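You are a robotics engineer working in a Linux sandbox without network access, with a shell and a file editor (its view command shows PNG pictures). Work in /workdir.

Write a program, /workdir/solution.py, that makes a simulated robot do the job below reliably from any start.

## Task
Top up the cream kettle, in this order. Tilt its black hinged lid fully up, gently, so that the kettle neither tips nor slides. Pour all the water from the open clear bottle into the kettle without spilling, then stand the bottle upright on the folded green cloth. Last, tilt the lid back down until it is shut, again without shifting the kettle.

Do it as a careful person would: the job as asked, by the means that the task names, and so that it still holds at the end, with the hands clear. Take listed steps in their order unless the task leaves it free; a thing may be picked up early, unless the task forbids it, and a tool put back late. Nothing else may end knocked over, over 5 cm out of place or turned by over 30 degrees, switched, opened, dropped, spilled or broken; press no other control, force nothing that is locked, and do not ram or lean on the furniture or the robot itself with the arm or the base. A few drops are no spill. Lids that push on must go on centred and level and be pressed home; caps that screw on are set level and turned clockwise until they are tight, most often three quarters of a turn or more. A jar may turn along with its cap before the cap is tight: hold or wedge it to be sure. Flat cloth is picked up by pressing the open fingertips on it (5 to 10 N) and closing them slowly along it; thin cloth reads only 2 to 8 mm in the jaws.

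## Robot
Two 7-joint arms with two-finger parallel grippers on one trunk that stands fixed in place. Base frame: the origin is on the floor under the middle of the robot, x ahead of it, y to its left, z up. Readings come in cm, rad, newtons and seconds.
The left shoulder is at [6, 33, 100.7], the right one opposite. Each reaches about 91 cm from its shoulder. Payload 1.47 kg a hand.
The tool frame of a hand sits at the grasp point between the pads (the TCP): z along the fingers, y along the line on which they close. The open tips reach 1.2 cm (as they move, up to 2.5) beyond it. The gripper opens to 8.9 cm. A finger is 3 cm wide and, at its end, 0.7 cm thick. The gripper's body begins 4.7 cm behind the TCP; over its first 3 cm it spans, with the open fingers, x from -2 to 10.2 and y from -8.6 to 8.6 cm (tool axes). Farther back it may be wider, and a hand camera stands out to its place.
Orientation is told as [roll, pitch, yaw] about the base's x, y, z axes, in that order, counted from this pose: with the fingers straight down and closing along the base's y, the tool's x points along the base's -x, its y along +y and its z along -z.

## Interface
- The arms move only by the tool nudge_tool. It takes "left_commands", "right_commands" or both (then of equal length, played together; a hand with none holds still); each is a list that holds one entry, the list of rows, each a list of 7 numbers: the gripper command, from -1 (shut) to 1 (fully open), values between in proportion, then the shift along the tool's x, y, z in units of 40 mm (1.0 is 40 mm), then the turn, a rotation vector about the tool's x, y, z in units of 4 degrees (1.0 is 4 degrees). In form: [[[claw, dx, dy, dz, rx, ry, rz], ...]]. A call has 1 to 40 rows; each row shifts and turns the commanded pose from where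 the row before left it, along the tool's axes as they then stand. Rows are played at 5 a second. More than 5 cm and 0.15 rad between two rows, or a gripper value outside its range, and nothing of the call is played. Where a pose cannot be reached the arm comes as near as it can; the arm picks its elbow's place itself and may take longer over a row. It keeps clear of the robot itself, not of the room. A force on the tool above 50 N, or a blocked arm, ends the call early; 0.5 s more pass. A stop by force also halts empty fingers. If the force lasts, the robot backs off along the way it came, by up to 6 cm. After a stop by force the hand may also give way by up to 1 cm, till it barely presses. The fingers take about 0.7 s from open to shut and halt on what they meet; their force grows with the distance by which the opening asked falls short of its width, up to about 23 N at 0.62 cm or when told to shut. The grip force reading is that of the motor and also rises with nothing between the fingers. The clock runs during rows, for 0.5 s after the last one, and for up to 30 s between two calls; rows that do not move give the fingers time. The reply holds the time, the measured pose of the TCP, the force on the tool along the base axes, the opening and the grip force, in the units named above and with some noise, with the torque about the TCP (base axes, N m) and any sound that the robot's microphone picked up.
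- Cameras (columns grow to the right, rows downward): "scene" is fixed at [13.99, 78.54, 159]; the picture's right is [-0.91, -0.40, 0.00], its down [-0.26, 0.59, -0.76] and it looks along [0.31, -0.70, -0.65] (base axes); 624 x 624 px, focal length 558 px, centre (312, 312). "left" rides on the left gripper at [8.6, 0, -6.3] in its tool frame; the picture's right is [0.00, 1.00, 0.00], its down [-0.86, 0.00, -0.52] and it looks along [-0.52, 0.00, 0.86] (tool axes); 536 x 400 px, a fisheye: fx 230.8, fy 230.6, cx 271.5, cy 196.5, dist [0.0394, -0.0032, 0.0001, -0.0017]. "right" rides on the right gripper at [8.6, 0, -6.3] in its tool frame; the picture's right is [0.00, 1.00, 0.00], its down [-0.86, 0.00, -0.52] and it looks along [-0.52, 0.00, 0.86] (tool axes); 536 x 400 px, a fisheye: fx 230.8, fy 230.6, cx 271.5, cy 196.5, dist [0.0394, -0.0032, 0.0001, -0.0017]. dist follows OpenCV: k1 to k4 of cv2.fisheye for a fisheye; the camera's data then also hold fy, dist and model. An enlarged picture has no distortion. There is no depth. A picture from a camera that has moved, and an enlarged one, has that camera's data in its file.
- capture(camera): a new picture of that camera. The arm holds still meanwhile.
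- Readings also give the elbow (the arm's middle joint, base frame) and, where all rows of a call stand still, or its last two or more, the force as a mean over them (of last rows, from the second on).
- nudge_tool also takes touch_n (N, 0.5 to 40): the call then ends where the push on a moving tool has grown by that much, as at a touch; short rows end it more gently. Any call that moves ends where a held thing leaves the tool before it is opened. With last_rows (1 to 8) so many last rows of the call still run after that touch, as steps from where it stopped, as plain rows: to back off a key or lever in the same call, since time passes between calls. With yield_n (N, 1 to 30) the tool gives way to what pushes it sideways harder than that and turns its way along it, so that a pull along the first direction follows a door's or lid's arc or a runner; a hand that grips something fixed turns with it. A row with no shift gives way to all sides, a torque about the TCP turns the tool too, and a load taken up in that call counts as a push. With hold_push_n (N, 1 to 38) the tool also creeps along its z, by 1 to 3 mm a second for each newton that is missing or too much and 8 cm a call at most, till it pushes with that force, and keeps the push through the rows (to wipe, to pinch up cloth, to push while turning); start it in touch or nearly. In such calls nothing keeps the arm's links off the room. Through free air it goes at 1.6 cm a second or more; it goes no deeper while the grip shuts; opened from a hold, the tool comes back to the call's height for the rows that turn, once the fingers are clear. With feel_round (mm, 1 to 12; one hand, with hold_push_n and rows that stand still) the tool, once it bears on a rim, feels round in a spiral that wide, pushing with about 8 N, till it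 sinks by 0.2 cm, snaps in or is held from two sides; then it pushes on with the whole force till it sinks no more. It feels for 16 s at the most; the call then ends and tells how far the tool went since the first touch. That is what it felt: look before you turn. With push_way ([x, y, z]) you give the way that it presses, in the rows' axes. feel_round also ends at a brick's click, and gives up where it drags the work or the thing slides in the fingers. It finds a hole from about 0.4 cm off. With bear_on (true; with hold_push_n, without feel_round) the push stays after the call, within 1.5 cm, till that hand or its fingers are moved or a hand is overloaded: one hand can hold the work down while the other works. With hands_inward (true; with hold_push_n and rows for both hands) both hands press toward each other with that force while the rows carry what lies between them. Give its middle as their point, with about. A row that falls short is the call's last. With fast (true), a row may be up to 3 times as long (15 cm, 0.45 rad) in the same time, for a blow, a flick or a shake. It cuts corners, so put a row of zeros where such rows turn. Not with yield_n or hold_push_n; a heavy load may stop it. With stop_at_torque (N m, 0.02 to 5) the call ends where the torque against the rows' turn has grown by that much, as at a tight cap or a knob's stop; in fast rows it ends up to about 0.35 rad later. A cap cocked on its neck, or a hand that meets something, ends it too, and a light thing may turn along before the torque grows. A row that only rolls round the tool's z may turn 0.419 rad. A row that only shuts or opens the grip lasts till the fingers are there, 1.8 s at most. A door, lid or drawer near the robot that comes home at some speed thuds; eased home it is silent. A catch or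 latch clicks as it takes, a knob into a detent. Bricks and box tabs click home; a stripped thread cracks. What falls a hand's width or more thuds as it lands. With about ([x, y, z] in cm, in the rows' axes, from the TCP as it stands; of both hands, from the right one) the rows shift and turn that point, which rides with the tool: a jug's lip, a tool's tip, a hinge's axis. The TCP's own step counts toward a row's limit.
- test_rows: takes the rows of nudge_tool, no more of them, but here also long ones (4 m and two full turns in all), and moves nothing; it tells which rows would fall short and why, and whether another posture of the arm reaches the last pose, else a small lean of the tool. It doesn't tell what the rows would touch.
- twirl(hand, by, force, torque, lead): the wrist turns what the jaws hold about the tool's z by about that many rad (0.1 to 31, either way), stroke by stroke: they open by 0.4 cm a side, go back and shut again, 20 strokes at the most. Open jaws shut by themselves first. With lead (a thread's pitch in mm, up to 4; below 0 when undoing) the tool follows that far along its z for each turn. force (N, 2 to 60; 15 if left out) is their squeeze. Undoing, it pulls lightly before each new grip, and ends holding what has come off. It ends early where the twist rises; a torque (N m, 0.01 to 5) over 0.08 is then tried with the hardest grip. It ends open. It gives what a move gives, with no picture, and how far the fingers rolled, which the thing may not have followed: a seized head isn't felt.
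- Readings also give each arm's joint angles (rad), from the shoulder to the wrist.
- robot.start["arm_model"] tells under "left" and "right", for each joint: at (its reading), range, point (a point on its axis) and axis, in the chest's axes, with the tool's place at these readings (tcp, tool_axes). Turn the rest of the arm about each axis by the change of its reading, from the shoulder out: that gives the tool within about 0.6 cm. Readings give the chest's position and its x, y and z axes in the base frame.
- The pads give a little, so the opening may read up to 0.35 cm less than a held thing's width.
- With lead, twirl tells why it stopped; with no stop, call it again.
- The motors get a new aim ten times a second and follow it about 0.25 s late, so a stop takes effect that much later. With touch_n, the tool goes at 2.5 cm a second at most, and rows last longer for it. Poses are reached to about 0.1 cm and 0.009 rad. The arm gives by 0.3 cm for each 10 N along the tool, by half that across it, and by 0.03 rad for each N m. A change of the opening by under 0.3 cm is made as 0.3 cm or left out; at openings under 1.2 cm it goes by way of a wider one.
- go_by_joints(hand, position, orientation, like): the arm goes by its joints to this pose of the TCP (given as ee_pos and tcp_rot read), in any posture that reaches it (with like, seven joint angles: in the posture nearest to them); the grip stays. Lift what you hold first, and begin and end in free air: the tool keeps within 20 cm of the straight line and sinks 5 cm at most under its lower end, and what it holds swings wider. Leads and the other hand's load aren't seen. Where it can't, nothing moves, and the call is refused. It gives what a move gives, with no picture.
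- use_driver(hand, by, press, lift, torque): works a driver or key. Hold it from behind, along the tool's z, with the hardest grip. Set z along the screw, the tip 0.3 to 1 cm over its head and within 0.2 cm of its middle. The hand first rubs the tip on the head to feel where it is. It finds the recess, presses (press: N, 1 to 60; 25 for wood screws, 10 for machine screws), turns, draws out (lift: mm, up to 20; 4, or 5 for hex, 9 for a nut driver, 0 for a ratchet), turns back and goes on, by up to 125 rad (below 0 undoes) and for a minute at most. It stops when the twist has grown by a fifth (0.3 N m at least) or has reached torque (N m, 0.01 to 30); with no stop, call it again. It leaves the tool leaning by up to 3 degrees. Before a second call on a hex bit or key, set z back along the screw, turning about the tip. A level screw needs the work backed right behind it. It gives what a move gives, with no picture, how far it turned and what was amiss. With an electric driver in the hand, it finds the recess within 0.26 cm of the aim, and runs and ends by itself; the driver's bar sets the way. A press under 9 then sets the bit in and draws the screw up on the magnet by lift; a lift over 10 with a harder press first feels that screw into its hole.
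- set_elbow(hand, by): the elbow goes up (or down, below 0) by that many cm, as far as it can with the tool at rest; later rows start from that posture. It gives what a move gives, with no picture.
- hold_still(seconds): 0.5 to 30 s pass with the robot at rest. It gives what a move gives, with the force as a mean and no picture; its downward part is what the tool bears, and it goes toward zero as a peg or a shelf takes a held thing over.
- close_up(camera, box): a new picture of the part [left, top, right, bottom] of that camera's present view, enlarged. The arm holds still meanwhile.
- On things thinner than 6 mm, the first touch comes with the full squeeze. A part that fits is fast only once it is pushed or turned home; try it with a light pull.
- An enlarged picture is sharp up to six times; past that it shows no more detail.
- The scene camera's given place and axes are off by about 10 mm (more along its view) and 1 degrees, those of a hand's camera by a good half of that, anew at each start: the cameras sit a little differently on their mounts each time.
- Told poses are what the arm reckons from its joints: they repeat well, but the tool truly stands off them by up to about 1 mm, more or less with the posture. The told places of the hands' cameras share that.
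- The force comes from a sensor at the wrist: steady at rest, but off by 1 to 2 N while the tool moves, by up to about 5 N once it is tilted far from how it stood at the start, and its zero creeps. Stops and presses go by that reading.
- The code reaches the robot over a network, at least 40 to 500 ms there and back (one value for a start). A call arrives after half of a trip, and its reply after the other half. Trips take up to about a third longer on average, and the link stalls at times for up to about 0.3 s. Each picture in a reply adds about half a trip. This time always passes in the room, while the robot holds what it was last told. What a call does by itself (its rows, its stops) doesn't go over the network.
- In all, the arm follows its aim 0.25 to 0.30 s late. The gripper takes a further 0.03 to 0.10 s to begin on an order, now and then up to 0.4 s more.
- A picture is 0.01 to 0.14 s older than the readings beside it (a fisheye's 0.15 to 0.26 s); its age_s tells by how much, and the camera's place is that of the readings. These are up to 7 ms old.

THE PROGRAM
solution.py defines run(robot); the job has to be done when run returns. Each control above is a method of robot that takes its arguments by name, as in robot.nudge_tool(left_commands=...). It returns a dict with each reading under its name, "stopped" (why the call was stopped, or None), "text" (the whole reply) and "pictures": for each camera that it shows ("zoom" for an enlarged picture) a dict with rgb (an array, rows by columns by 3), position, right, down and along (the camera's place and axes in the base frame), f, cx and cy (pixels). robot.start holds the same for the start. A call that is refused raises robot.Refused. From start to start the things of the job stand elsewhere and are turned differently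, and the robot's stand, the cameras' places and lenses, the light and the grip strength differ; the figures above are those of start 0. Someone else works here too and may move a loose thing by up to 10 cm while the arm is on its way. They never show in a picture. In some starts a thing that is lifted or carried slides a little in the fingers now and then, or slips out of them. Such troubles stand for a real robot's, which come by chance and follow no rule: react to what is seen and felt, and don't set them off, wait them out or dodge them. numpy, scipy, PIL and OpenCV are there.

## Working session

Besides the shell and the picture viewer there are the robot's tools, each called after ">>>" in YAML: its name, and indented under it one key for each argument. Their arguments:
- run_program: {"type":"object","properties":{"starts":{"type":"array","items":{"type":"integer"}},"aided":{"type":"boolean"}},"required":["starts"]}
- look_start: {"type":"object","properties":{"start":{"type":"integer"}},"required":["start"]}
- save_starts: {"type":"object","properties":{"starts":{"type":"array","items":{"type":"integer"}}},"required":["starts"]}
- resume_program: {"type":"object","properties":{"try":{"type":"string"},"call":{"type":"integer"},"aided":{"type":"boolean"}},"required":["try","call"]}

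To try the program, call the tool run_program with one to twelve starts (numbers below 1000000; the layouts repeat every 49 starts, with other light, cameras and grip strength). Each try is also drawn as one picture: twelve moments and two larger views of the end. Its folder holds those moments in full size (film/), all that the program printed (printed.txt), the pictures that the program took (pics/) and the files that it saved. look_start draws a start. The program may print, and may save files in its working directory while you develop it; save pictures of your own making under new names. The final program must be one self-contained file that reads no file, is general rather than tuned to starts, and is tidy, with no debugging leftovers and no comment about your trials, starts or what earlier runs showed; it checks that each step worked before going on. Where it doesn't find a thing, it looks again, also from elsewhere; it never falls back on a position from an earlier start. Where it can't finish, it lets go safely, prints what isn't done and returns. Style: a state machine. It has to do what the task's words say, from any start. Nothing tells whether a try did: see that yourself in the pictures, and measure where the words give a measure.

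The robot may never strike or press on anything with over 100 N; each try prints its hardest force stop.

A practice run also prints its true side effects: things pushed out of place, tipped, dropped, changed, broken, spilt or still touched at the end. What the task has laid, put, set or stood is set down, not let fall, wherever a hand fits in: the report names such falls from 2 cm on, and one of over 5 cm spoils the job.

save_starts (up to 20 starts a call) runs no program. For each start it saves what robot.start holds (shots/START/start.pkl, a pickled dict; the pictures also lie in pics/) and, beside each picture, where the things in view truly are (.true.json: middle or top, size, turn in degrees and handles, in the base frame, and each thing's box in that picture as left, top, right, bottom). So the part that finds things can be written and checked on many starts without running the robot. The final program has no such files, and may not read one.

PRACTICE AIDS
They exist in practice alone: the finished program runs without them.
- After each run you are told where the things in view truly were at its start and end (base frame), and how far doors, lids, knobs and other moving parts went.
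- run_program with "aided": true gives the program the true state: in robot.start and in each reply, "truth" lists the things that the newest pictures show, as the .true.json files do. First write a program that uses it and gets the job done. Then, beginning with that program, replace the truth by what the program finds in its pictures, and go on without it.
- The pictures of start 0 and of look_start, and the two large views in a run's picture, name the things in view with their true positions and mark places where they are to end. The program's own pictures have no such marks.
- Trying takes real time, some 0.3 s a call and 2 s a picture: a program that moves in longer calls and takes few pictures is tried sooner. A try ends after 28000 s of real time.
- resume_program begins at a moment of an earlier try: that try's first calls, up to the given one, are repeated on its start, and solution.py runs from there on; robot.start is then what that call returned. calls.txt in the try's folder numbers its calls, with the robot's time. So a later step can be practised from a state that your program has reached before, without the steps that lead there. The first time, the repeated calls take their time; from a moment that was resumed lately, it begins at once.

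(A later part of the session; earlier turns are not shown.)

View /workdir/view/a.png

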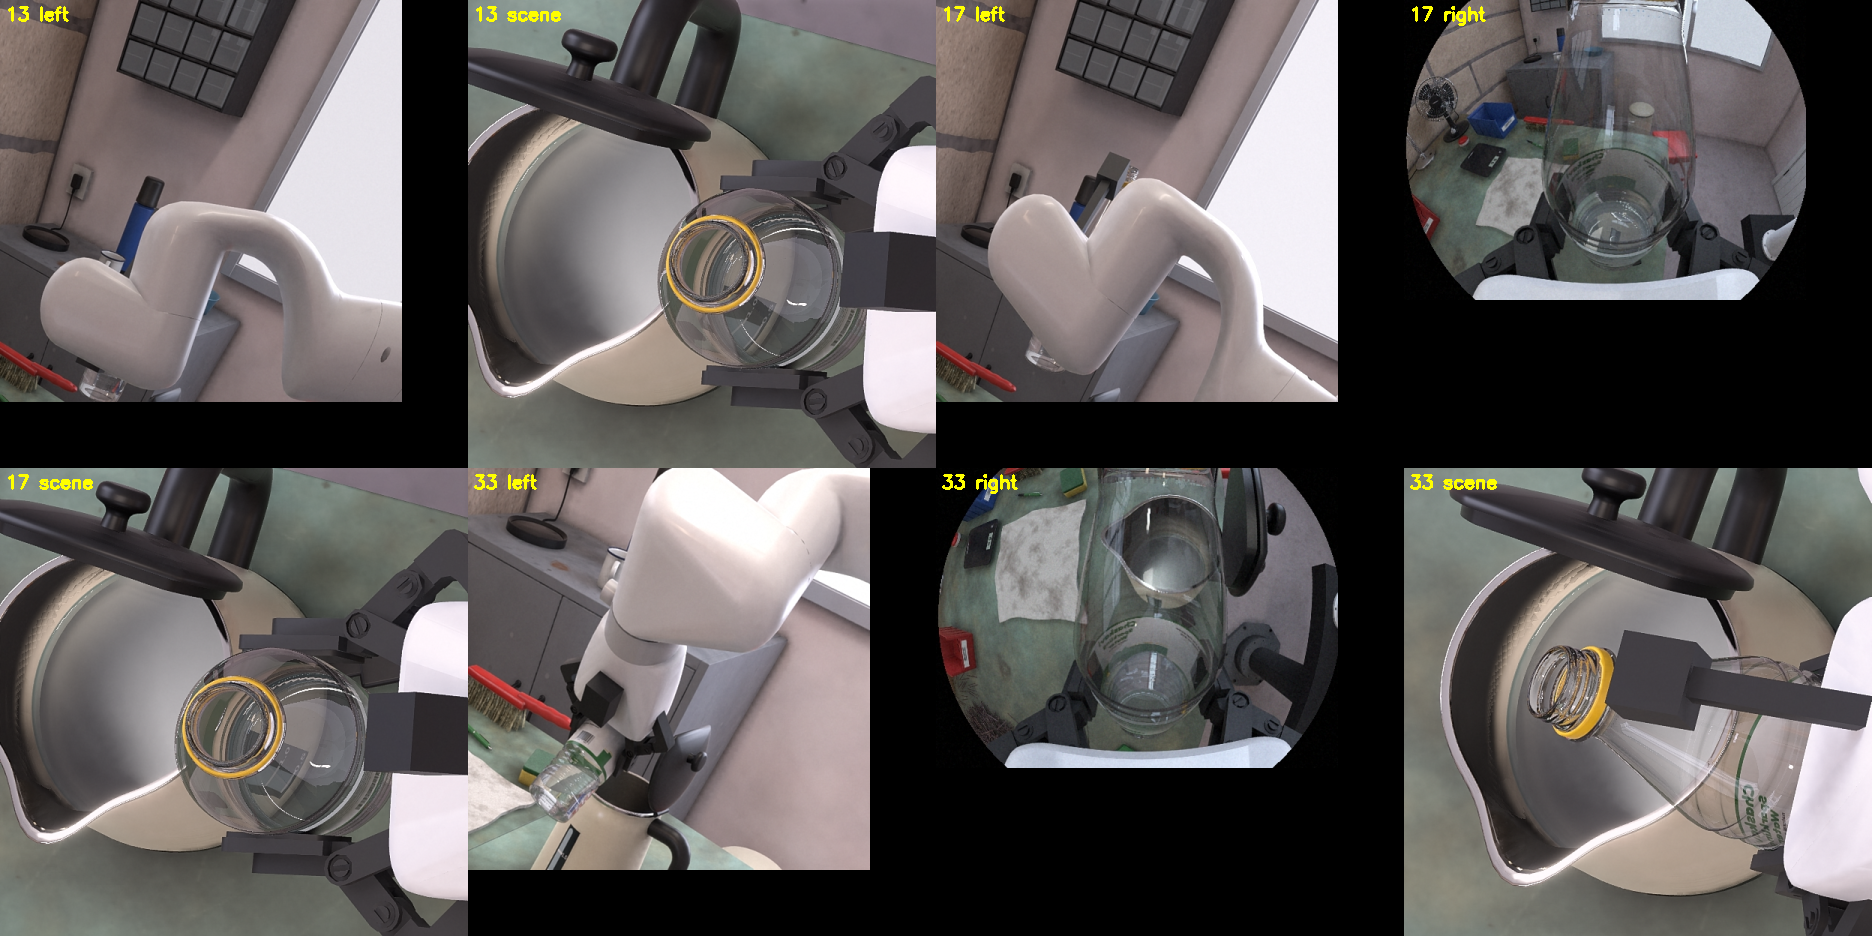

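```bash
cd /workdir && wc -l parts/*.py && cat parts/a_geometry.py
```

```text
  316 parts/a_geometry.py
  262 parts/b_plans.py
  158 parts/c_body.py
  119 parts/d_views.py
   74 parts/e_mounts.py
  162 parts/f_kettle.py
  150 parts/g_things.py
  366 parts/z_job.py
 1607 total
from collections import Counter
from dataclasses import dataclass, field, replace
from enum import Enum
from functools import cached_property
from itertools import combinations, product

import cv2
import numpy as np
from scipy import ndimage
from scipy.optimize import least_squares
from scipy.spatial.transform import Rotation

# ------------------------------------------------------------------------------------------------
# Sizes (cm, rad, N)
# ------------------------------------------------------------------------------------------------

HANDS = ("left", "right")
BENCH = 76.0
BENCH_FRONT = 37.0
AIRWAY = 108.5
UP = np.array([0.0, 0.0, 1.0])
TOOL_DOWN = np.diag([-1.0, 1.0, -1.0])
JAW_SPAN = 8.9
ROWS_IN_A_CALL = 25
NATURAL = np.array([0.0, 0.3, 0.0, 1.5, 0.0, 0.8, 0.0])

# The kettle's frame sits on its axis at the height of the hinge; x points to the handle, y along the hinge.
HINGE_HEIGHT = 19.87
HINGE = np.array([6.22, 0.0, 0.0])
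KNOB = np.array([-1.22, 0.0, 2.36])
KNOB_RADIUS = 1.25
LID_RADIUS = 6.0
LID_CHORD = -4.25
LID_OPEN = np.radians(82.0)
LID_IS_UP = np.radians(78.0)
LID_FALLS = np.radians(72.0)
LID_IS_SHUT = np.radians(5.0)

BOTTLE_HEIGHT = 21.3
BOTTLE_RADIUS = 3.2
MOUTH_RADIUS = 1.1
RING_HEIGHT = 19.53
RING_RADIUS = 1.5
BOTTLE_BALLS = np.array([(2.5, 3.7), (6.0, 3.5), (9.5, 3.5), (12.5, 3.3), (15.5, 2.3), (18.2, 1.7), (20.2, 1.7)])
CLOTH_THICKNESS = 2.0
CLOTH_SIDE = 16.4

# Balls round the right arm when it points straight up: link, place from the shoulder, radius.
ARM_BALLS = np.array([
    (0, 0, 0, -14, 6.5), (0, 0, 0, 0, 6), (1, 0, 8, 0, 6), (1, 0, 8, 9, 6), (1, 0, 0, 14, 6), (2, 0, 0, 22, 6),
    (2, 5.3, 0, 29.3, 6), (3, 5.3, -9, 29.3, 5.5), (3, -1, -9, 37, 5.5), (3, -2.5, 0, 39, 5.5), (3, -2.5, 0, 46, 5),
    (4, -2.5, -4, 53, 5), (4, -2.5, -7, 58, 4), (4, -2.5, -6, 63.5, 4.5), (5, -2.5, 2, 63.5, 4.8),
    (5, -10.1, 0, 63.5, 4.8), (5, -10.1, 0, 69, 4.5)])
UPPER_ARM, WRIST = slice(0, 10), slice(12, 17)
FINGER_BALLS = 8


# ------------------------------------------------------------------------------------------------
# Geometry; every function takes stacks of its arguments as well
# ------------------------------------------------------------------------------------------------

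def norm(v):
    return np.sqrt(np.sum(np.square(v), axis=-1))


def unit(v):
    return v / np.maximum(norm(v), 1e-12)[..., None]


def wrap(angle):
    return (angle + np.pi) % (2 * np.pi) - np.pi


def heading(angle):
    return np.stack([np.cos(angle), np.sin(angle), np.zeros_like(angle)], -1)


def bearing(v):
    return np.arctan2(v[..., 1], v[..., 0])


def cross_matrix(v):
    return np.cross(np.eye(3), np.asarray(v, float)[..., None, :])


def turn(axis, angle):
    k, angle = cross_matrix(axis), np.asarray(angle, float)[..., None, None]
    return np.eye(3) + np.sin(angle) * k + (1 - np.cos(angle)) * (k @ k)


def turn_by(vector):
    return turn(unit(vector), norm(vector))


def turn_vector(rot):
    v = np.stack([rot[..., 2, 1] - rot[..., 1, 2], rot[..., 0, 2] - rot[..., 2, 0], rot[..., 1, 0] - rot[..., 0, 1]], -1)
    return unit(v) * np.arctan2(norm(v), np.trace(rot, axis1=-2, axis2=-1) - 1)[..., None]


def pose(rot=np.eye(3), place=(0.0, 0.0, 0.0)):
    place = np.asarray(place, float)
    out = np.zeros(np.broadcast_shapes(rot.shape[:-2], place.shape[:-1]) + (4, 4))
    out[..., :3, :3], out[..., :3, 3], out[..., 3, 3] = rot, place, 1.0
    return out


def rot_of(p):
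    return p[..., :3, :3]


def place_of(p):
    return p[..., :3, 3]


def transposed(rot):
    return np.swapaxes(rot, -1, -2)


def rotated(rot, v):
    return (rot @ np.asarray(v, float)[..., None])[..., 0]


def carried(p, point):
    return rotated(rot_of(p), point) + place_of(p)


def inverse(p):
    back = transposed(rot_of(p))
    return pose(back, -rotated(back, place_of(p)))


def shifted(p, by):
    return pose(rot_of(p), place_of(p) + by)


def distance(a, b):
    """How far apart two poses are, a turn counted by what it moves at 10 cm."""
    return norm(place_of(a) - place_of(b)) + 10 * norm(turn_vector(rot_of(inverse(a) @ b)))


def blend(a, b, share):
    swing = turn_vector(rot_of(b) @ transposed(rot_of(a)))
    return pose(turn_by(swing * share) @ rot_of(a), place_of(a) + (place_of(b) - place_of(a)) * share)


def between(a, b, steps):
    """The poses that lead straight from a to b in so many steps, b included."""
    return [blend(a, b, share) for share in np.arange(1, steps + 1) / steps]


def hand_balls(opening):
    """Balls round the gripper in the tool frame; the first FINGER_BALLS of them are the fingers."""
    half = opening / 2
    tip = np.interp(opening, [2.4, 6.4, 8.9], [2.45, 1.95, 1.2])
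    knee, back = np.interp(opening, [2.4, 8.9], [5.1, 7.4]), np.interp(opening, [2.4, 8.9], [-4.9, -7.2])
    pairs = [(0.7, half + 0.5, tip - 0.8, 1.05), (-0.7, half + 0.5, tip - 0.8, 1.05), (0, half + 0.6, tip - 2.8, 1.6),
             (0, half + 1.0, tip - 5.0, 1.6), (0, knee, back, 1.6), (0, 2.6, -7.6, 3.1), (0, 1.2, -12, 4.0)]
    single = [(0, 0, -16, 4.4), (-4.3, 0, -11, 2.6), (6, 0, -11, 1.4), (9.5, 0, -8.5, 2.0)]
    return np.array([(x, side * y, z, r) for x, y, z, r in pairs for side in (1, -1)] + single)


class Arm:
    """Kinematics of one arm, from the robot's own description of it."""

    def __init__(self, hand, start):
        model, chest = start["arm_model"][hand], np.array(start["chest position"])
        self.hand = hand
        self.side = 1.0 if hand == "left" else -1.0
        self.at = np.array(model["at"])
        self.low, self.high = np.array(model["range"]).T
        self.points = np.array(model["point"]) + chest
        self.axes = unit(np.array(model["axis"]))
        self.tool = pose(Rotation.from_matrix(np.array(model["tool_axes"]).T).as_matrix(), model["tcp"] + chest)
        self.shoulder = self.points[0]
        k = cross_matrix(self.axes)
        self.sines = pose(k, -rotated(k, self.points)) - pose(np.zeros((3, 3)))
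        self.cosines = self.sines @ self.sines
        self.ball_links = ARM_BALLS[:, 0].astype(int)
        upright = self.links(np.zeros(7))[self.ball_links]
        self.ball_places = carried(inverse(upright), self.shoulder + ARM_BALLS[:, 1:4] * [1, -self.side, 1])

    def links(self, q):
        angle = (q - self.at)[..., None, None]
        out = np.eye(4) + np.sin(angle) * self.sines + (1 - np.cos(angle)) * self.cosines
        for i in range(1, 7):
            out[..., i, :, :] = out[..., i - 1, :, :] @ out[..., i, :, :]
        return out

    def tool_pose(self, q):
        return self.links(q)[..., 6, :, :] @ self.tool

    def solve(self, q, goal, rounds):
        """Least joint motion from q toward the goal, as the robot does it; gives the joints and the miss in cm."""
        lever = 30.0
        for left in range(rounds, -1, -1):
            links = self.links(q)
            tool = links[..., 6, :, :] @ self.tool
            error = np.concatenate([(place_of(goal) - place_of(tool)) / lever,
                                    turn_vector(rot_of(goal) @ transposed(rot_of(tool)))], -1)
            miss = norm(error)
            if left == 0 or np.all(miss < 2e-4):
                return q, miss * lever
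            axes = rotated(rot_of(links), self.axes)
            jac = np.concatenate([np.cross(axes, place_of(tool)[..., None, :] - carried(links, self.points)) / lever,
                                  axes], -1)
            error *= np.minimum(1, 0.6 / np.maximum(miss, 1e-9))[..., None]
            damping = (2e-4 + 0.03 * np.minimum(miss, 0.6) ** 2)[..., None, None] * np.eye(6)
            step = (jac @ np.linalg.solve(transposed(jac) @ jac + damping, error[..., None]))[..., 0]
            q = np.clip(q + step, self.low, self.high)

    def seeds(self, count, rng):
        """Varied postures, elbow up and facing the bench, from which to solve for poses."""
        q = rng.normal(NATURAL, [0.4, 0.3, 0.7, 0.3, 1.2, 0.8, 1.5], (count, 7))
        return np.clip(q, self.low + 0.2, self.high - 0.2)

    def balls(self, q, opening):
        """Middles and radii of the balls round the arm and round the hand, and the tool's pose."""
        links, hand = self.links(q), hand_balls(opening)
        tool = links[..., 6, :, :] @ self.tool
        return ((carried(links[..., self.ball_links, :, :], self.ball_places), ARM_BALLS[:, 4]),
                (carried(tool[..., None, :, :], hand[:, :3]), hand[:, 3]), tool)


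def lid_swing(angle):
    """The lid's pose in the kettle's frame."""
    rot = turn([0.0, 1.0, 0.0], angle)
    return pose(rot, HINGE - rotated(rot, HINGE))


def outside(*overhangs):
    """Distance from a block, given how far the point is beyond each pair of its faces."""
    over = np.stack(overhangs, -1)
    return norm(np.maximum(over, 0)) + np.minimum(over.max(-1), 0)


def ball_gap(a, b):
    return (norm(a[0][..., :, None, :] - b[0][..., None, :, :]) - a[1][:, None] - b[1]).min((-1, -2))


def lowest(balls):
    """The height of the lowest ball among those that reach out over the bench."""
    points, radii = balls
    return (points[..., 2] - radii + 3.0 * np.maximum(BENCH_FRONT - points[..., 0] - radii, 0)).min(-1)


@dataclass
class Scene:
    """What is known of the bench: the kettle's pose, the lid's angle, the bottle's foot, the cloth's top.

    For planning it also holds the balls round the idle arm, the postures that the robot would not take
    and the share of the margins that may be given up."""
    kettle: np.ndarray = None
    lid: float = 0.0
    bottle: np.ndarray = None
    cloth: np.ndarray = None
    idle_arm: tuple = None
    shunned: tuple = ()
    leeway: float = 0.0

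    def body_gap(self, points):
        p = carried(inverse(self.kettle), points)
        x, y, z = p[..., 0], p[..., 1], p[..., 2]
        body = outside(np.hypot(x, y) - np.clip(6.1 - 0.095 * z, 6.1, 7.8), z + 0.25)
        spout = outside(np.hypot(x + 6.0, y) - 1.9, np.abs(z + 1.6) - 1.4)
        handle = outside(np.abs(x - 10.0) - 4.2, np.abs(y) - 1.3, z + 0.4)
        switch = norm(p - [5.5, -9.5, -17.5]) - 3.0
        return np.minimum.reduce([body, spout, handle, switch])

    def lid_gap(self, points, angle):
        p = carried(inverse(self.kettle @ lid_swing(angle)), points)
        plate = outside(np.maximum(np.hypot(p[..., 0], p[..., 1]) - LID_RADIUS, LID_CHORD - p[..., 0]),
                        np.abs(p[..., 2] - 0.35) - 0.65)
        return np.minimum(plate, norm(p - KNOB) - 1.5)

    def bottle_gap(self, points):
        p = points - self.bottle
        radius = np.interp(p[..., 2], [12.8, 17.0], [BOTTLE_RADIUS, 1.6])
        return outside(norm(p[..., :2]) - radius, p[..., 2] - BOTTLE_HEIGHT)

    def gap(self, balls, lid=None):
        """Each ball's distance from the kettle, its lid and the standing bottle."""
        points, radii = balls
        gaps = [np.full(points.shape[:-1], 99.0)]
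        if self.kettle is not None:
            gaps += [self.body_gap(points), self.lid_gap(points, self.lid if lid is None else lid)]
        if self.bottle is not None:
            gaps.append(self.bottle_gap(points))
        return np.minimum.reduce(gaps) - radii


def slack(arm, q, scene, opening, lid=None, held=None, at_knob=False, floor=BENCH + 2.5):
    """How comfortable postures are: below 0 they may not be used, 1 is all that can be wished for.

    held is the bottle's pose in the tool frame; floor is the height that hand and forearm keep above."""
    limb, hand, tool = arm.balls(q, opening)
    hand_gap = scene.gap(hand, lid)
    if at_knob:
        hand_gap = hand_gap[..., FINGER_BALLS:]
    upper, wrist = [(limb[0][..., part, :], limb[1][part]) for part in (UPPER_ARM, WRIST)]
    mast = (np.array([(0.0, 0.0, z) for z in range(80, 170, 10)]), np.full(9, 7.0))
    outer = (np.concatenate([limb[0][..., 6:, :], hand[0][..., 8:, :]], -2), np.concatenate([limb[1][6:], hand[1][8:]]))
    slacks = [
        (np.minimum(q - arm.low, arm.high - q).min(-1) - 0.08) / 0.3,
        (q[..., 1] + 1.0) / 0.3, (q[..., 3] - 0.6) / 0.35, (2.85 - q[..., 3]) / 0.3, (2.65 - q[..., 5]) / 0.3,
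        (hand_gap.min(-1) - 0.8) / 2.0,
        (scene.gap(limb, lid).min(-1) - 2.0) / 4.0,
        (lowest(hand) - floor) / 2.0, (lowest(limb) - floor) / 3.0,
        (ball_gap(hand, upper) - 4.0) / 5.0, (ball_gap(wrist, upper) - 1.0) / 3.0, (ball_gap(outer, mast) - 3.0) / 5.0]
    slacks += [(norm(q - posture) - 0.6) / 0.5 for posture in scene.shunned]
    if scene.idle_arm is not None:
        slacks.append((ball_gap(outer, scene.idle_arm) - 5.0) / 6.0)
    if held is not None:
        axis = np.outer(BOTTLE_BALLS[:, 0], UP)
        bottle = (carried((tool @ held)[..., None, :, :], axis), BOTTLE_BALLS[:, 1])
        slacks += [(scene.gap(bottle, lid).min(-1) - 0.8) / 1.5, (ball_gap(bottle, limb) - 2.0) / 4.0]
    return np.minimum(np.minimum.reduce(slacks) + scene.leeway, 1.0)
```

```bash
cd /workdir && cat parts/z_job.py
```

```text
# ------------------------------------------------------------------------------------------------
# The job
# ------------------------------------------------------------------------------------------------

# Where the right camera stands, what it looks at and how it is rolled; the left one mirrors this.
PARKED = ((30.0, -56.0, 138.0), (54.0, -12.0, BENCH), 0.0)
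LOOKOUTS = (((46.0, -30.0, 126.0), (56.0, -18.0, BENCH), -1.0), ((54.0, -14.0, 130.0), (58.0, -8.0, BENCH), 0.7))


class State(Enum):
    SURVEY = "survey the bench"
    LOOK = "see what is left to do"
    RAISE_LID = "tilt the lid up"
    TAKE = "take the bottle"
    POUR = "pour the water into the kettle"
    STAND = "stand the bottle down"
    LOWER_LID = "tilt the lid shut"
    RECOVER = "get clear"
    DONE = "done"


@dataclass
class Hold:
    """The bottle in a hand: the tool's pose in its frame, where it was taken, the way to pour it and whether it is on it."""
    hand: str
    grip: np.ndarray
    origin: np.ndarray
    pour: dict = None
    tipped: bool = False


class Job:
    """The state machine: each step does its part, checks it and names the next state."""

    def __init__(self, robot):
        self.body = Body(robot)
        self.cameras = Cameras(self.body)
        self.eyes = Eyes(self.cameras)
        self.rng = np.random.default_rng(0)
        self.scene = Scene()
        self.surveyed = self.poured = False
        self.hold = None
        self.way_out = None
        self.leeway = 0.0

    def run(self):
        steps = {State.SURVEY: self.survey, State.LOOK: self.look, State.RAISE_LID: self.raise_lid, State.TAKE: self.take,
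                 State.POUR: self.pour, State.STAND: self.stand, State.LOWER_LID: self.lower_lid, State.RECOVER: self.recover}
        state, setbacks, visits = State.SURVEY, Counter(), Counter()
        while state is not State.DONE:
            visits[state] += 1
            if setbacks[state] >= 5 or visits[state] > (40 if state in (State.LOOK, State.RECOVER) else 9):
                return self.give_up(state)
            print(f"{self.body.readings['time_s']:.0f} s: {state.value}")
            self.leeway = 0.08 * setbacks[state]
            try:
                state = steps[state]()
            except Trouble as trouble:
                print(f"  {trouble}")
                setbacks[state] += 1
                state = State.RECOVER
        print("The kettle is topped up and shut, and the bottle stands on the cloth.")

    def give_up(self, state):
        """Lets go of everything as safely as it can and tells what is left undone."""
        for step in (self.get_clear, self.put_down, self.get_clear, self.park):
            try:
                step()
            except Trouble as trouble:
                print(f"  {trouble}")
        done = {"tilting the lid up": self.poured or self.scene.lid > LID_IS_UP, "pouring the water": self.poured,
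                "standing the empty bottle on the cloth": self.poured and self.bottle_on_cloth(), "shutting the lid": False}
        print(f"Could not {state.value}. Not done: {', '.join(step for step in done if not done[step])}.")

    def put_down(self):
        if self.hold:
            self.stand()

    # Getting about

    def surroundings(self, hand):
        return replace(self.scene, idle_arm=self.body.balls(other(hand)), shunned=self.body.shunned[hand], leeway=self.leeway)

    def held_by(self, hand):
        """The bottle's pose in the tool frame, if this hand holds it."""
        return inverse(self.hold.grip) if self.hold and self.hold.hand == hand else None

    def route(self, hand, goal):
        return plan_route(self.body.arms[hand], self.body.joints(hand), goal, self.surroundings(hand), self.rng, self.held_by(hand))

    def travel(self, hand, goal):
        """Brings the arm to a posture by way of the airway."""
        route = self.route(hand, goal)
        if route is None:
            raise Trouble(f"no clear route for the {hand} arm")
        self.body.follow_route(hand, route)
        trace("route", hand, goal, self.body.joints(hand))

    def point_camera(self, hand, eye, target, roll):
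        mirror = np.array([1.0, -self.body.arms[hand].side, 1.0])
        goal = self.cameras.aimed(hand, eye * mirror, target * mirror, roll * mirror[1])
        if distance(self.body.tool(hand), goal) > 1.5:
            way = plan_posture(self.body.arms[hand], goal, self.surroundings(hand), self.rng)
            if way is None:
                raise Trouble(f"the {hand} camera can't get to its place")
            self.travel(hand, way["first"])

    def free_hands(self):
        return [hand for hand in HANDS if self.held_by(hand) is None]

    def park(self):
        """Parks the free hands, the one that is farther out first."""
        for hand in sorted(self.free_hands(), key=lambda hand: -place_of(self.body.tool(hand))[0]):
            self.point_camera(hand, *PARKED)

    def look_round(self):
        """Finds the things anew: from where the hands park and, failing that, from the lookouts."""
        for hand, lookout in [(None, None), *product(self.free_hands(), LOOKOUTS)]:
            self.park()
            if hand:
                self.point_camera(hand, *lookout)
            try:
                self.scene = self.eyes.everything(bottle=not self.hold)
                return self.park()
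            except Trouble as trouble:
                print(f"  {trouble}")
        raise Trouble("not everything was found")

    def look_again(self, thing):
        """Takes a close look at a thing, which has to be about where it was."""
        before, self.scene = self.scene, getattr(self.eyes, thing)(self.scene)
        was, now = getattr(before, thing), getattr(self.scene, thing)
        if (distance(was, now) if thing == "kettle" else norm(now - was)) > (2.5 if thing == "cloth" else 1.5):
            raise Trouble(f"the {thing} is no longer where it was")

    def get_clear(self):
        """Lets go of a thing that stands by itself and rises into the airway; a held bottle is righted and raised."""
        body = self.body
        if self.hold and body.opening(self.hold.hand) < GRIP_JAWS - 1.5:
            self.way_out, self.hold = (self.hold.hand, JAW_SPAN, body.tool(self.hold.hand)), None
        if self.hold and self.hold.tipped:
            self.tilt_bottle(0.0, 0.25)
        elif self.hold:
            tool = body.tool(self.hold.hand)
            body.glide(self.hold.hand, [shifted(tool, UP * max(0.1, CARRYING_HEIGHT - self.held_bottle()[2, 3]))], stride=1.5)
        if self.way_out:
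            hand, opening, off = self.way_out
            body.jaws(hand, opening, rows=8)
            body.glide(hand, [off], stride=0.7)
            self.way_out = hand, opening, hovering(body.arms[hand], off)
            body.glide(hand, [self.way_out[2]], stride=1.5)
            self.way_out = None

    def recover(self):
        self.get_clear()
        return State.LOOK if self.surveyed else State.SURVEY

    # Looking

    def survey(self):
        views = [self.cameras.view(camera, self.cameras.lenses[camera]) for camera in CAMERAS]
        self.park()
        for hand in HANDS:
            for viewpoint in (*LOOKOUTS, PARKED):
                self.point_camera(hand, *viewpoint)
                views.append(self.cameras.wide(hand))
        self.eyes.calibrate(views + [self.cameras.wide("scene")])
        self.surveyed = True
        return State.LOOK

    def bottle_on_cloth(self):
        bottle, cloth = self.scene.bottle, self.scene.cloth
        return bottle is not None and cloth is not None and norm(bottle[:2] - cloth[:2]) < 4.5

    def look(self):
        self.look_round()
        if self.hold:
            return State.STAND if self.poured or self.scene.lid < LID_IS_UP else State.POUR
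        if not self.poured:
            return State.TAKE if self.scene.lid > LID_IS_UP else State.RAISE_LID
        if not self.bottle_on_cloth():
            return State.TAKE
        return State.LOWER_LID if self.scene.lid > LID_IS_SHUT else State.DONE

    # The lid

    def raise_lid(self):
        return self.tilt_lid(LID_OPEN)

    def lower_lid(self):
        return self.tilt_lid(0.0)

    def tilt_lid(self, goal):
        body = self.body
        way = best_of(plan_lid(body.arms[hand], self.surroundings(hand), self.rng, slip)
                      for slip in (0.0, 1.2) for hand in HANDS[::-1])
        if way is None:
            raise Trouble("the lid's knob is out of reach")
        hand = way["hand"]
        trace("lid way", way)
        body.jaws(hand, KNOB_JAWS)
        zero = ForceZero(body, hand)
        for end in ("open", "shut") if self.scene.lid < LID_OPEN / 2 else ("shut", "open"):
            self.travel(hand, way[end])
            zero.sample()
        for back in (KNOB_APPROACH, 2.5, 0.0):
            self.look_again("kettle")
            self.way_out = hand, KNOB_JAWS, knob_pose(self.scene.kettle, self.scene.lid, way, KNOB_APPROACH)
            body.glide(hand, [knob_pose(self.scene.kettle, self.scene.lid, way, back)], stride=0.5, touch_n=6.0)
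        zero.sample()
        if abs(body.jaws(hand, 0.0, rows=10) - 2 * KNOB_RADIUS + 0.15) > 0.4:
            raise Trouble("the fingers have not found the knob")
        self.swing_lid(way, goal, zero)
        self.get_clear()
        return State.LOOK

    def swing_lid(self, way, goal, zero):
        """Carries the knob round the hinge in short steps, giving way to what it feels, until the lid meets its stop."""
        body, hand, kettle, start = self.body, way["hand"], self.scene.kettle, self.scene.lid
        sense = 1.0 if goal else -1.0
        angles = [*np.linspace(start, goal - sense * 0.045, int(abs(goal - start) / 0.085) + 1),
                  *(goal + sense * np.radians([-1.2, -0.3, 0.4, 1.1, 1.8]))]
        aim = body.tool(hand)
        given = place_of(aim) - place_of(knob_pose(kettle, start, way))
        for angle in angles:
            self.way_out = hand, KNOB_JAWS, shifted(knob_pose(kettle, angle, way, KNOB_APPROACH), given)
            forward = sense * unit(np.cross(kettle[:3, 1], carried(kettle @ lid_swing(angle), KNOB) - carried(kettle, HINGE)))
            for _ in range(4):
                last, aim = aim, shifted(knob_pose(kettle, angle, way), given)
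                if not body.play(hand, last, between(last, aim, 3) + [aim]):
                    raise Trouble("the lid's swing was stopped")
                push = zero.push()
                given = given + GIVE * push
                trace("swing", np.degrees(angle), push, push @ forward, given)
                if body.opening(hand) < 1.8:
                    raise Trouble("the knob has slipped from the fingers")
                if norm(given) > 1.2:
                    raise Trouble("the lid does not go the way it should")
                if sense * (angle - goal) > -0.01 and push @ forward < -1.6:
                    body.play(hand, aim, [shifted(aim, GIVE * push)])
                    return
                if norm(push) < 2.5:
                    break

    # The bottle

    def held_bottle(self):
        return self.body.tool(self.hold.hand) @ inverse(self.hold.grip)

    def bottle_tilt(self):
        return np.arccos(np.clip(self.held_bottle()[2, 2], -1, 1))

    def check_hold(self):
        """Makes sure that the bottle is still in the fingers and notes how it has slid in them."""
        if self.body.opening(self.hold.hand) < GRIP_JAWS - 1.5:
            raise Trouble("the bottle has slipped from the fingers")
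        self.hold.grip = self.eyes.grip(self.body.tool(self.hold.hand), self.hold.grip)

    def take(self):
        body, scenes = self.body, {hand: self.surroundings(hand) for hand in HANDS}
        if self.poured:
            ways = (plan_shift(body.arms[hand], bottle_grip(*grip), scenes[hand], self.rng) for grip in GRIPS for hand in HANDS)
        else:
            ways = (plan_take_and_pour(body.arms[hand], bottle_grip(*grip), veers, scenes[hand], self.rng)
                    for grip in GRIPS for hand in HANDS for veers in ((-2.0, 0.0), (0.0, 2.0)))
        way = best_of(ways)
        if way is None:
            raise Trouble("no way to take the bottle")
        hand, grip = way["hand"], way["grip"]
        trace("take way", way, grip[:3, 3])
        body.jaws(hand, JAW_SPAN)
        self.travel(hand, way["hover"])
        for back, rise in ((BOTTLE_APPROACH, 12.0), (BOTTLE_APPROACH, 0.0), (4.5, 0.0), (0.0, 0.0)):
            self.look_again("bottle")
            self.way_out = hand, JAW_SPAN, upright(self.scene.bottle + rise * UP, way, BOTTLE_APPROACH) @ grip
            body.glide(hand, [upright(self.scene.bottle + rise * UP, way, back) @ grip], stride=0.5, touch_n=5.0)
        foot = self.scene.bottle
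        self.look_again("bottle")
        if abs(body.jaws(hand, 0.0, rows=12) - GRIP_JAWS + 0.2) > 0.5:
            raise Trouble("the fingers have not found the bottle")
        self.hold, self.way_out = Hold(hand, grip, foot, way.get("pour")), None
        self.scene = replace(self.scene, bottle=None)
        body.glide(hand, [upright(foot + 2.0 * UP, way) @ grip], stride=0.4)
        self.check_hold()
        body.glide(hand, [aloft(foot, way) @ grip], stride=1.5)
        return State.STAND if self.poured else State.POUR

    def tilt_bottle(self, end, rate):
        """Follows the pouring curve to this tilt, at so many rad a second."""
        start, way = self.bottle_tilt(), self.hold.pour
        tilts = np.linspace(start, end, int(abs(end - start) / 0.08) + 2)[1:]
        self.hold.tipped = True
        self.body.glide(self.hold.hand, [pouring(way["kettle"], way, tilt) @ self.hold.grip for tilt in tilts], 1.2, rate / 5)
        self.hold.tipped = end > 0

    def pour_is_outdated(self):
        """Whether the kettle, or the bottle in the fingers, has moved since the pouring was planned."""
        way = self.hold.pour
        return not way or max(distance(way["kettle"], self.scene.kettle), distance(way["grip"], self.hold.grip)) > 1.5

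    def pour(self):
        body, hold = self.body, self.hold
        self.check_hold()
        if self.pour_is_outdated():
            hold.pour = best_of(plan_pour(body.arms[hold.hand], hold.grip, self.surroundings(hold.hand), self.rng, veers,
                                          body.joints(hold.hand)) for veers in ((-2.0, 0.0), (0.0, 2.0)))
        if not hold.pour or self.route(hold.hand, hold.pour["ready"]) is None:
            return State.STAND
        self.travel(hold.hand, hold.pour["ready"])
        for tilt, rate in ((0.55, 0.2), (1.0, 0.2), (FULL_TILT, 0.07)):
            self.check_hold()
            self.look_again("kettle")
            if self.scene.lid < LID_FALLS:
                raise Trouble("the lid is no longer up")
            if self.pour_is_outdated():
                raise Trouble("the bottle has slid in the fingers")
            hold.pour["kettle"] = self.scene.kettle
            self.tilt_bottle(tilt, rate)
        self.drain()
        self.poured = True
        self.tilt_bottle(0.0, 0.25)
        return State.STAND

    def drain(self):
        """Holds the bottle mouth down until it gets no lighter."""
        load = self.body.force(self.hold.hand, 2.0)[2]
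        for _ in range(6):
            before, load = load, self.body.force(self.hold.hand, 2.0)[2]
            if load - before < 0.06:
                self.check_hold()
                if self.bottle_tilt() > FULL_TILT - 0.15:
                    return
                self.tilt_bottle(FULL_TILT, 0.07)
        raise Trouble("the bottle has not run empty")

    def stand(self):
        body, hand = self.body, self.hold.hand
        self.check_hold()
        places = (self.scene.cloth, self.hold.origin) if self.poured else (self.hold.origin, self.scene.cloth)
        for foot, near in product(places, (body.joints(hand), None)):
            way = plan_stand(body.arms[hand], foot, self.hold.grip, self.surroundings(hand), self.rng, near)
            if way and self.route(hand, way["first"]) is not None:
                break
        else:
            raise Trouble("no way to stand the bottle down")
        trace("stand way", way, foot)
        self.travel(hand, way["first"])
        for rise in (14.0, 3.0):
            body.glide(hand, [upright(foot + rise * UP, way) @ self.hold.grip], stride=1.5)
            self.check_hold()
            self.look_again("cloth")
        start = body.tool(hand)
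        if body.play(hand, start, between(start, upright(foot - 2.0 * UP, way) @ self.hold.grip, 50), touch_n=2.5):
            raise Trouble("the bottle has not touched down")
        trace("down", self.held_bottle()[:3, 3] - foot)
        self.way_out = hand, JAW_SPAN, shifted(body.tool(hand), -BOTTLE_APPROACH * heading(way["facing"]))
        self.hold, self.scene = None, replace(self.scene, bottle=foot)
        body.jaws(hand, JAW_SPAN, rows=10)
        self.get_clear()
        return State.LOOK


def run(robot):
    Job(robot).run()
```

```bash
cd /workdir && cat parts/g_things.py
```

```text
# ------------------------------------------------------------------------------------------------
# Finding the bottle by the yellow ring on its neck, and the cloth by its green
# ------------------------------------------------------------------------------------------------

def yellowness(view):
    red, green, blue = np.moveaxis(view.smooth, -1, 0)
    return (np.minimum(red, 1.3 * green) - blue - np.maximum(green - red, 0)) / (red + blue + 30)


def greenness(view):
    red, green, blue = np.moveaxis(view.smooth, -1, 0)
    return (green - np.maximum(red, blue)) / (green + 15)


def ring_places(views, heights):
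    """The places at which the views most agree on a small yellow spot."""
    grid = np.concatenate([level_grid(BENCH_FRONT, 96.0, 0.5, height) for height in heights])
    scores = np.zeros(grid.shape[:2])
    for view in views:
        yellow, covered = view.sample(yellowness(view), grid)
        spot = cv2.GaussianBlur(yellow, (0, 0), 2.0) - cv2.GaussianBlur(yellow, (0, 0), 6.0)
        scores += covered * np.tanh(spot / 0.03)
    return best_places(scores, grid, 5, 3.0)


def sight_ring(view, neck, reach):
    """The direction in which the view shows the ring within reach of the pose neck; None if it shows none."""
    ahead = unit(place_of(neck) - view.eye)
    across = unit(np.cross(ahead, [0.3, 0.5, 0.8]))
    axes, step = np.array([across, np.cross(ahead, across)]), 0.07
    offsets = np.arange(-reach - 3, reach + 3, step)
    plane = place_of(neck) + np.stack(np.meshgrid(offsets, offsets), -1) @ axes
    yellow, covered = view.sample(yellowness(view), plane)
    template = np.zeros((71, 71), np.float32)
    circle = rotated(rot_of(neck), CIRCLE * RING_RADIUS)
    for point in circle:
        column, row = np.round(axes @ point / step).astype(int) + 35
        template[row, column] += 1.0 if point @ ahead < 0.3 else 0.5
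    template = cv2.GaussianBlur(template, (0, 0), 0.17 / step)
    yellow = (np.maximum(yellow - np.median(yellow), 0) * covered).astype(np.float32)
    likeness = cv2.matchTemplate(yellow, template, cv2.TM_CCOEFF_NORMED)
    strength = cv2.matchTemplate(yellow, template / template.sum(), cv2.TM_CCORR)
    row, column = np.unravel_index(np.argmax(likeness * np.minimum(strength, 0.1)), likeness.shape)
    if likeness[row, column] < 0.68 or strength[row, column] < 0.07:
        return None
    return unit(plane[row + 35, column + 35] - view.eye)


def fit_ring(views, neck, reach, doubts):
    """The ring's middle, and how many views show it there; doubts tell how far off it may be along the axes of neck."""
    sightings = [(view.eye, sight_ring(view, neck, reach)) for view in views]
    sightings = [(eye, np.eye(3) - np.outer(sight, sight)) for eye, sight in sightings if sight is not None]
    belief = rot_of(neck) @ np.diag(np.power(doubts, -2.0)) @ rot_of(neck).T
    for count in range(len(sightings), 0, -1):
        fits = []
        for group in combinations(sightings, count):
            middle = np.linalg.solve(belief + sum(aside / 0.15 ** 2 for _, aside in group),
                                     belief @ place_of(neck) + sum(aside @ eye / 0.15 ** 2 for eye, aside in group))
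            if max(norm(aside @ (middle - eye)) for eye, aside in group) < 0.55:
                fits.append(middle)
        if fits:
            return min(fits, key=lambda middle: norm(middle - place_of(neck))), count
    return place_of(neck), 0


def find_cloth(views):
    """The middle of the cloth's top, and the share of the cloth that was seen."""
    step = 0.5
    grid = level_grid(BENCH_FRONT - 10, 100.0, step, BENCH + CLOTH_THICKNESS / 2)
    votes = []
    for view in views:
        green, covered = view.sample(greenness(view), grid)
        votes.append(np.tanh((green - 0.22) / 0.06) * (covered & ~view.hidden(grid)))
    green = np.clip(2 * np.maximum(votes, 0).sum(0) + np.minimum(votes, 0).sum(0), -1, 1).astype(np.float32)
    around, scores = np.stack(np.meshgrid(*[np.arange(-30, 31) * step] * 2, [0.0]), -1)[:, :, 0], []
    for yaw in np.radians(np.arange(0, 90, 9)):
        beyond = np.abs(around @ turn(UP, yaw)).max(-1) - CLOTH_SIDE / 2
        scores.append(cv2.filter2D(green, -1, ((beyond < 0) - 0.6 * ((beyond > 0) & (beyond < 2.5))).astype(np.float32)))
    scores = np.max(scores, 0)
    middle = best_places(scores, grid, 1, 0.0)[0]
    return middle + CLOTH_THICKNESS / 2 * UP, np.mean(green[norm(grid - middle) < CLOTH_SIDE / 2] > 0.3)


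class Eyes:
    """Looks for the things of the job; raises Trouble where one is not to be seen."""

    def __init__(self, cameras):
        self.cameras = cameras

    def calibrate(self, views):
        self.cameras.errors, agreeing = mount_errors(views)
        if min(agreeing[hand] for hand in HANDS) < 60:
            raise Trouble("the cameras' pictures of the bench do not agree")

    def everything(self, bottle):
        views = [self.cameras.wide(camera) for camera in CAMERAS]
        kettle, lid = self.seek_kettle(views)
        return Scene(kettle, lid, self.seek_bottle(views) if bottle else None, self.seek_cloth(views))

    def kettle_views(self, place):
        return self.cameras.all_close(place - 4.0 * UP, 18.0)

    def seek_kettle(self, views):
        for place in kettle_places(views):
            close = self.kettle_views(place)
            kettle, lid, agreement = search_kettle(close, place)
            if agreement.mean() > 0.6 and agreement[[HANDLE, LID]].min() > 0.45:
                return fit_kettle(close, kettle, 0.0, 0.6, shut=True)[:2] if lid < LID_IS_SHUT else (kettle, lid)
        raise Trouble("the kettle is not to be seen")

    def seek_bottle(self, views):
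        for place in ring_places(views, BENCH + RING_HEIGHT + np.array([0.0, CLOTH_THICKNESS])):
            ring, count = fit_ring(self.cameras.all_close(place, 8.0), pose(place=place), 3.0, (5.0, 5.0, 5.0))
            if count >= 2 and -0.7 < ring[2] - RING_HEIGHT - BENCH < CLOTH_THICKNESS + 0.8:
                return ring - RING_HEIGHT * UP
        raise Trouble("no standing bottle is to be seen")

    def seek_cloth(self, views):
        middle, share = find_cloth(views)
        if share < 0.5:
            raise Trouble("the cloth is not to be seen")
        return middle

    def kettle(self, scene):
        views = self.kettle_views(place_of(scene.kettle))
        kettle, lid, agreement = fit_kettle(views, scene.kettle, scene.lid, 1.2, shut=scene.lid < LID_IS_SHUT)
        if agreement.mean() < 0.5 or agreement[LID] < 0.4:
            raise Trouble("the kettle or its lid is no longer as it was")
        return replace(scene, kettle=kettle, lid=lid)

    def bottle(self, scene):
        neck = pose(place=scene.bottle + RING_HEIGHT * UP)
        views = self.cameras.all_close(place_of(neck), 8.0)
        ring, count = fit_ring(views, neck, 3.0, (1.0, 1.0, 0.2))
        if count == 0 and sum(not view.hidden(place_of(neck)) for view in views) > 0:
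            raise Trouble("the bottle is no longer where it was")
        return replace(scene, bottle=ring - RING_HEIGHT * UP)

    def cloth(self, scene):
        return replace(scene, cloth=self.seek_cloth([self.cameras.wide(camera) for camera in CAMERAS]))

    def grip(self, tool, grip):
        """The tool's pose in the frame of the bottle that it holds, which may have slid and turned between the pads."""
        neck = tool @ inverse(grip) @ pose(place=RING_HEIGHT * UP)
        ring, _ = fit_ring(self.cameras.all_close(place_of(neck), 8.0), neck, 3.5, (0.7, 0.1, 1.0))
        slide = carried(inverse(neck), ring) * [1.0, 0.0, 1.0]
        lean = pose(turn([0.0, 1.0, 0.0], 0.35 * slide[0] / (RING_HEIGHT - grip[2, 3])), slide)
        return pose(place=RING_HEIGHT * UP) @ inverse(lean) @ pose(place=-RING_HEIGHT * UP) @ grip
```

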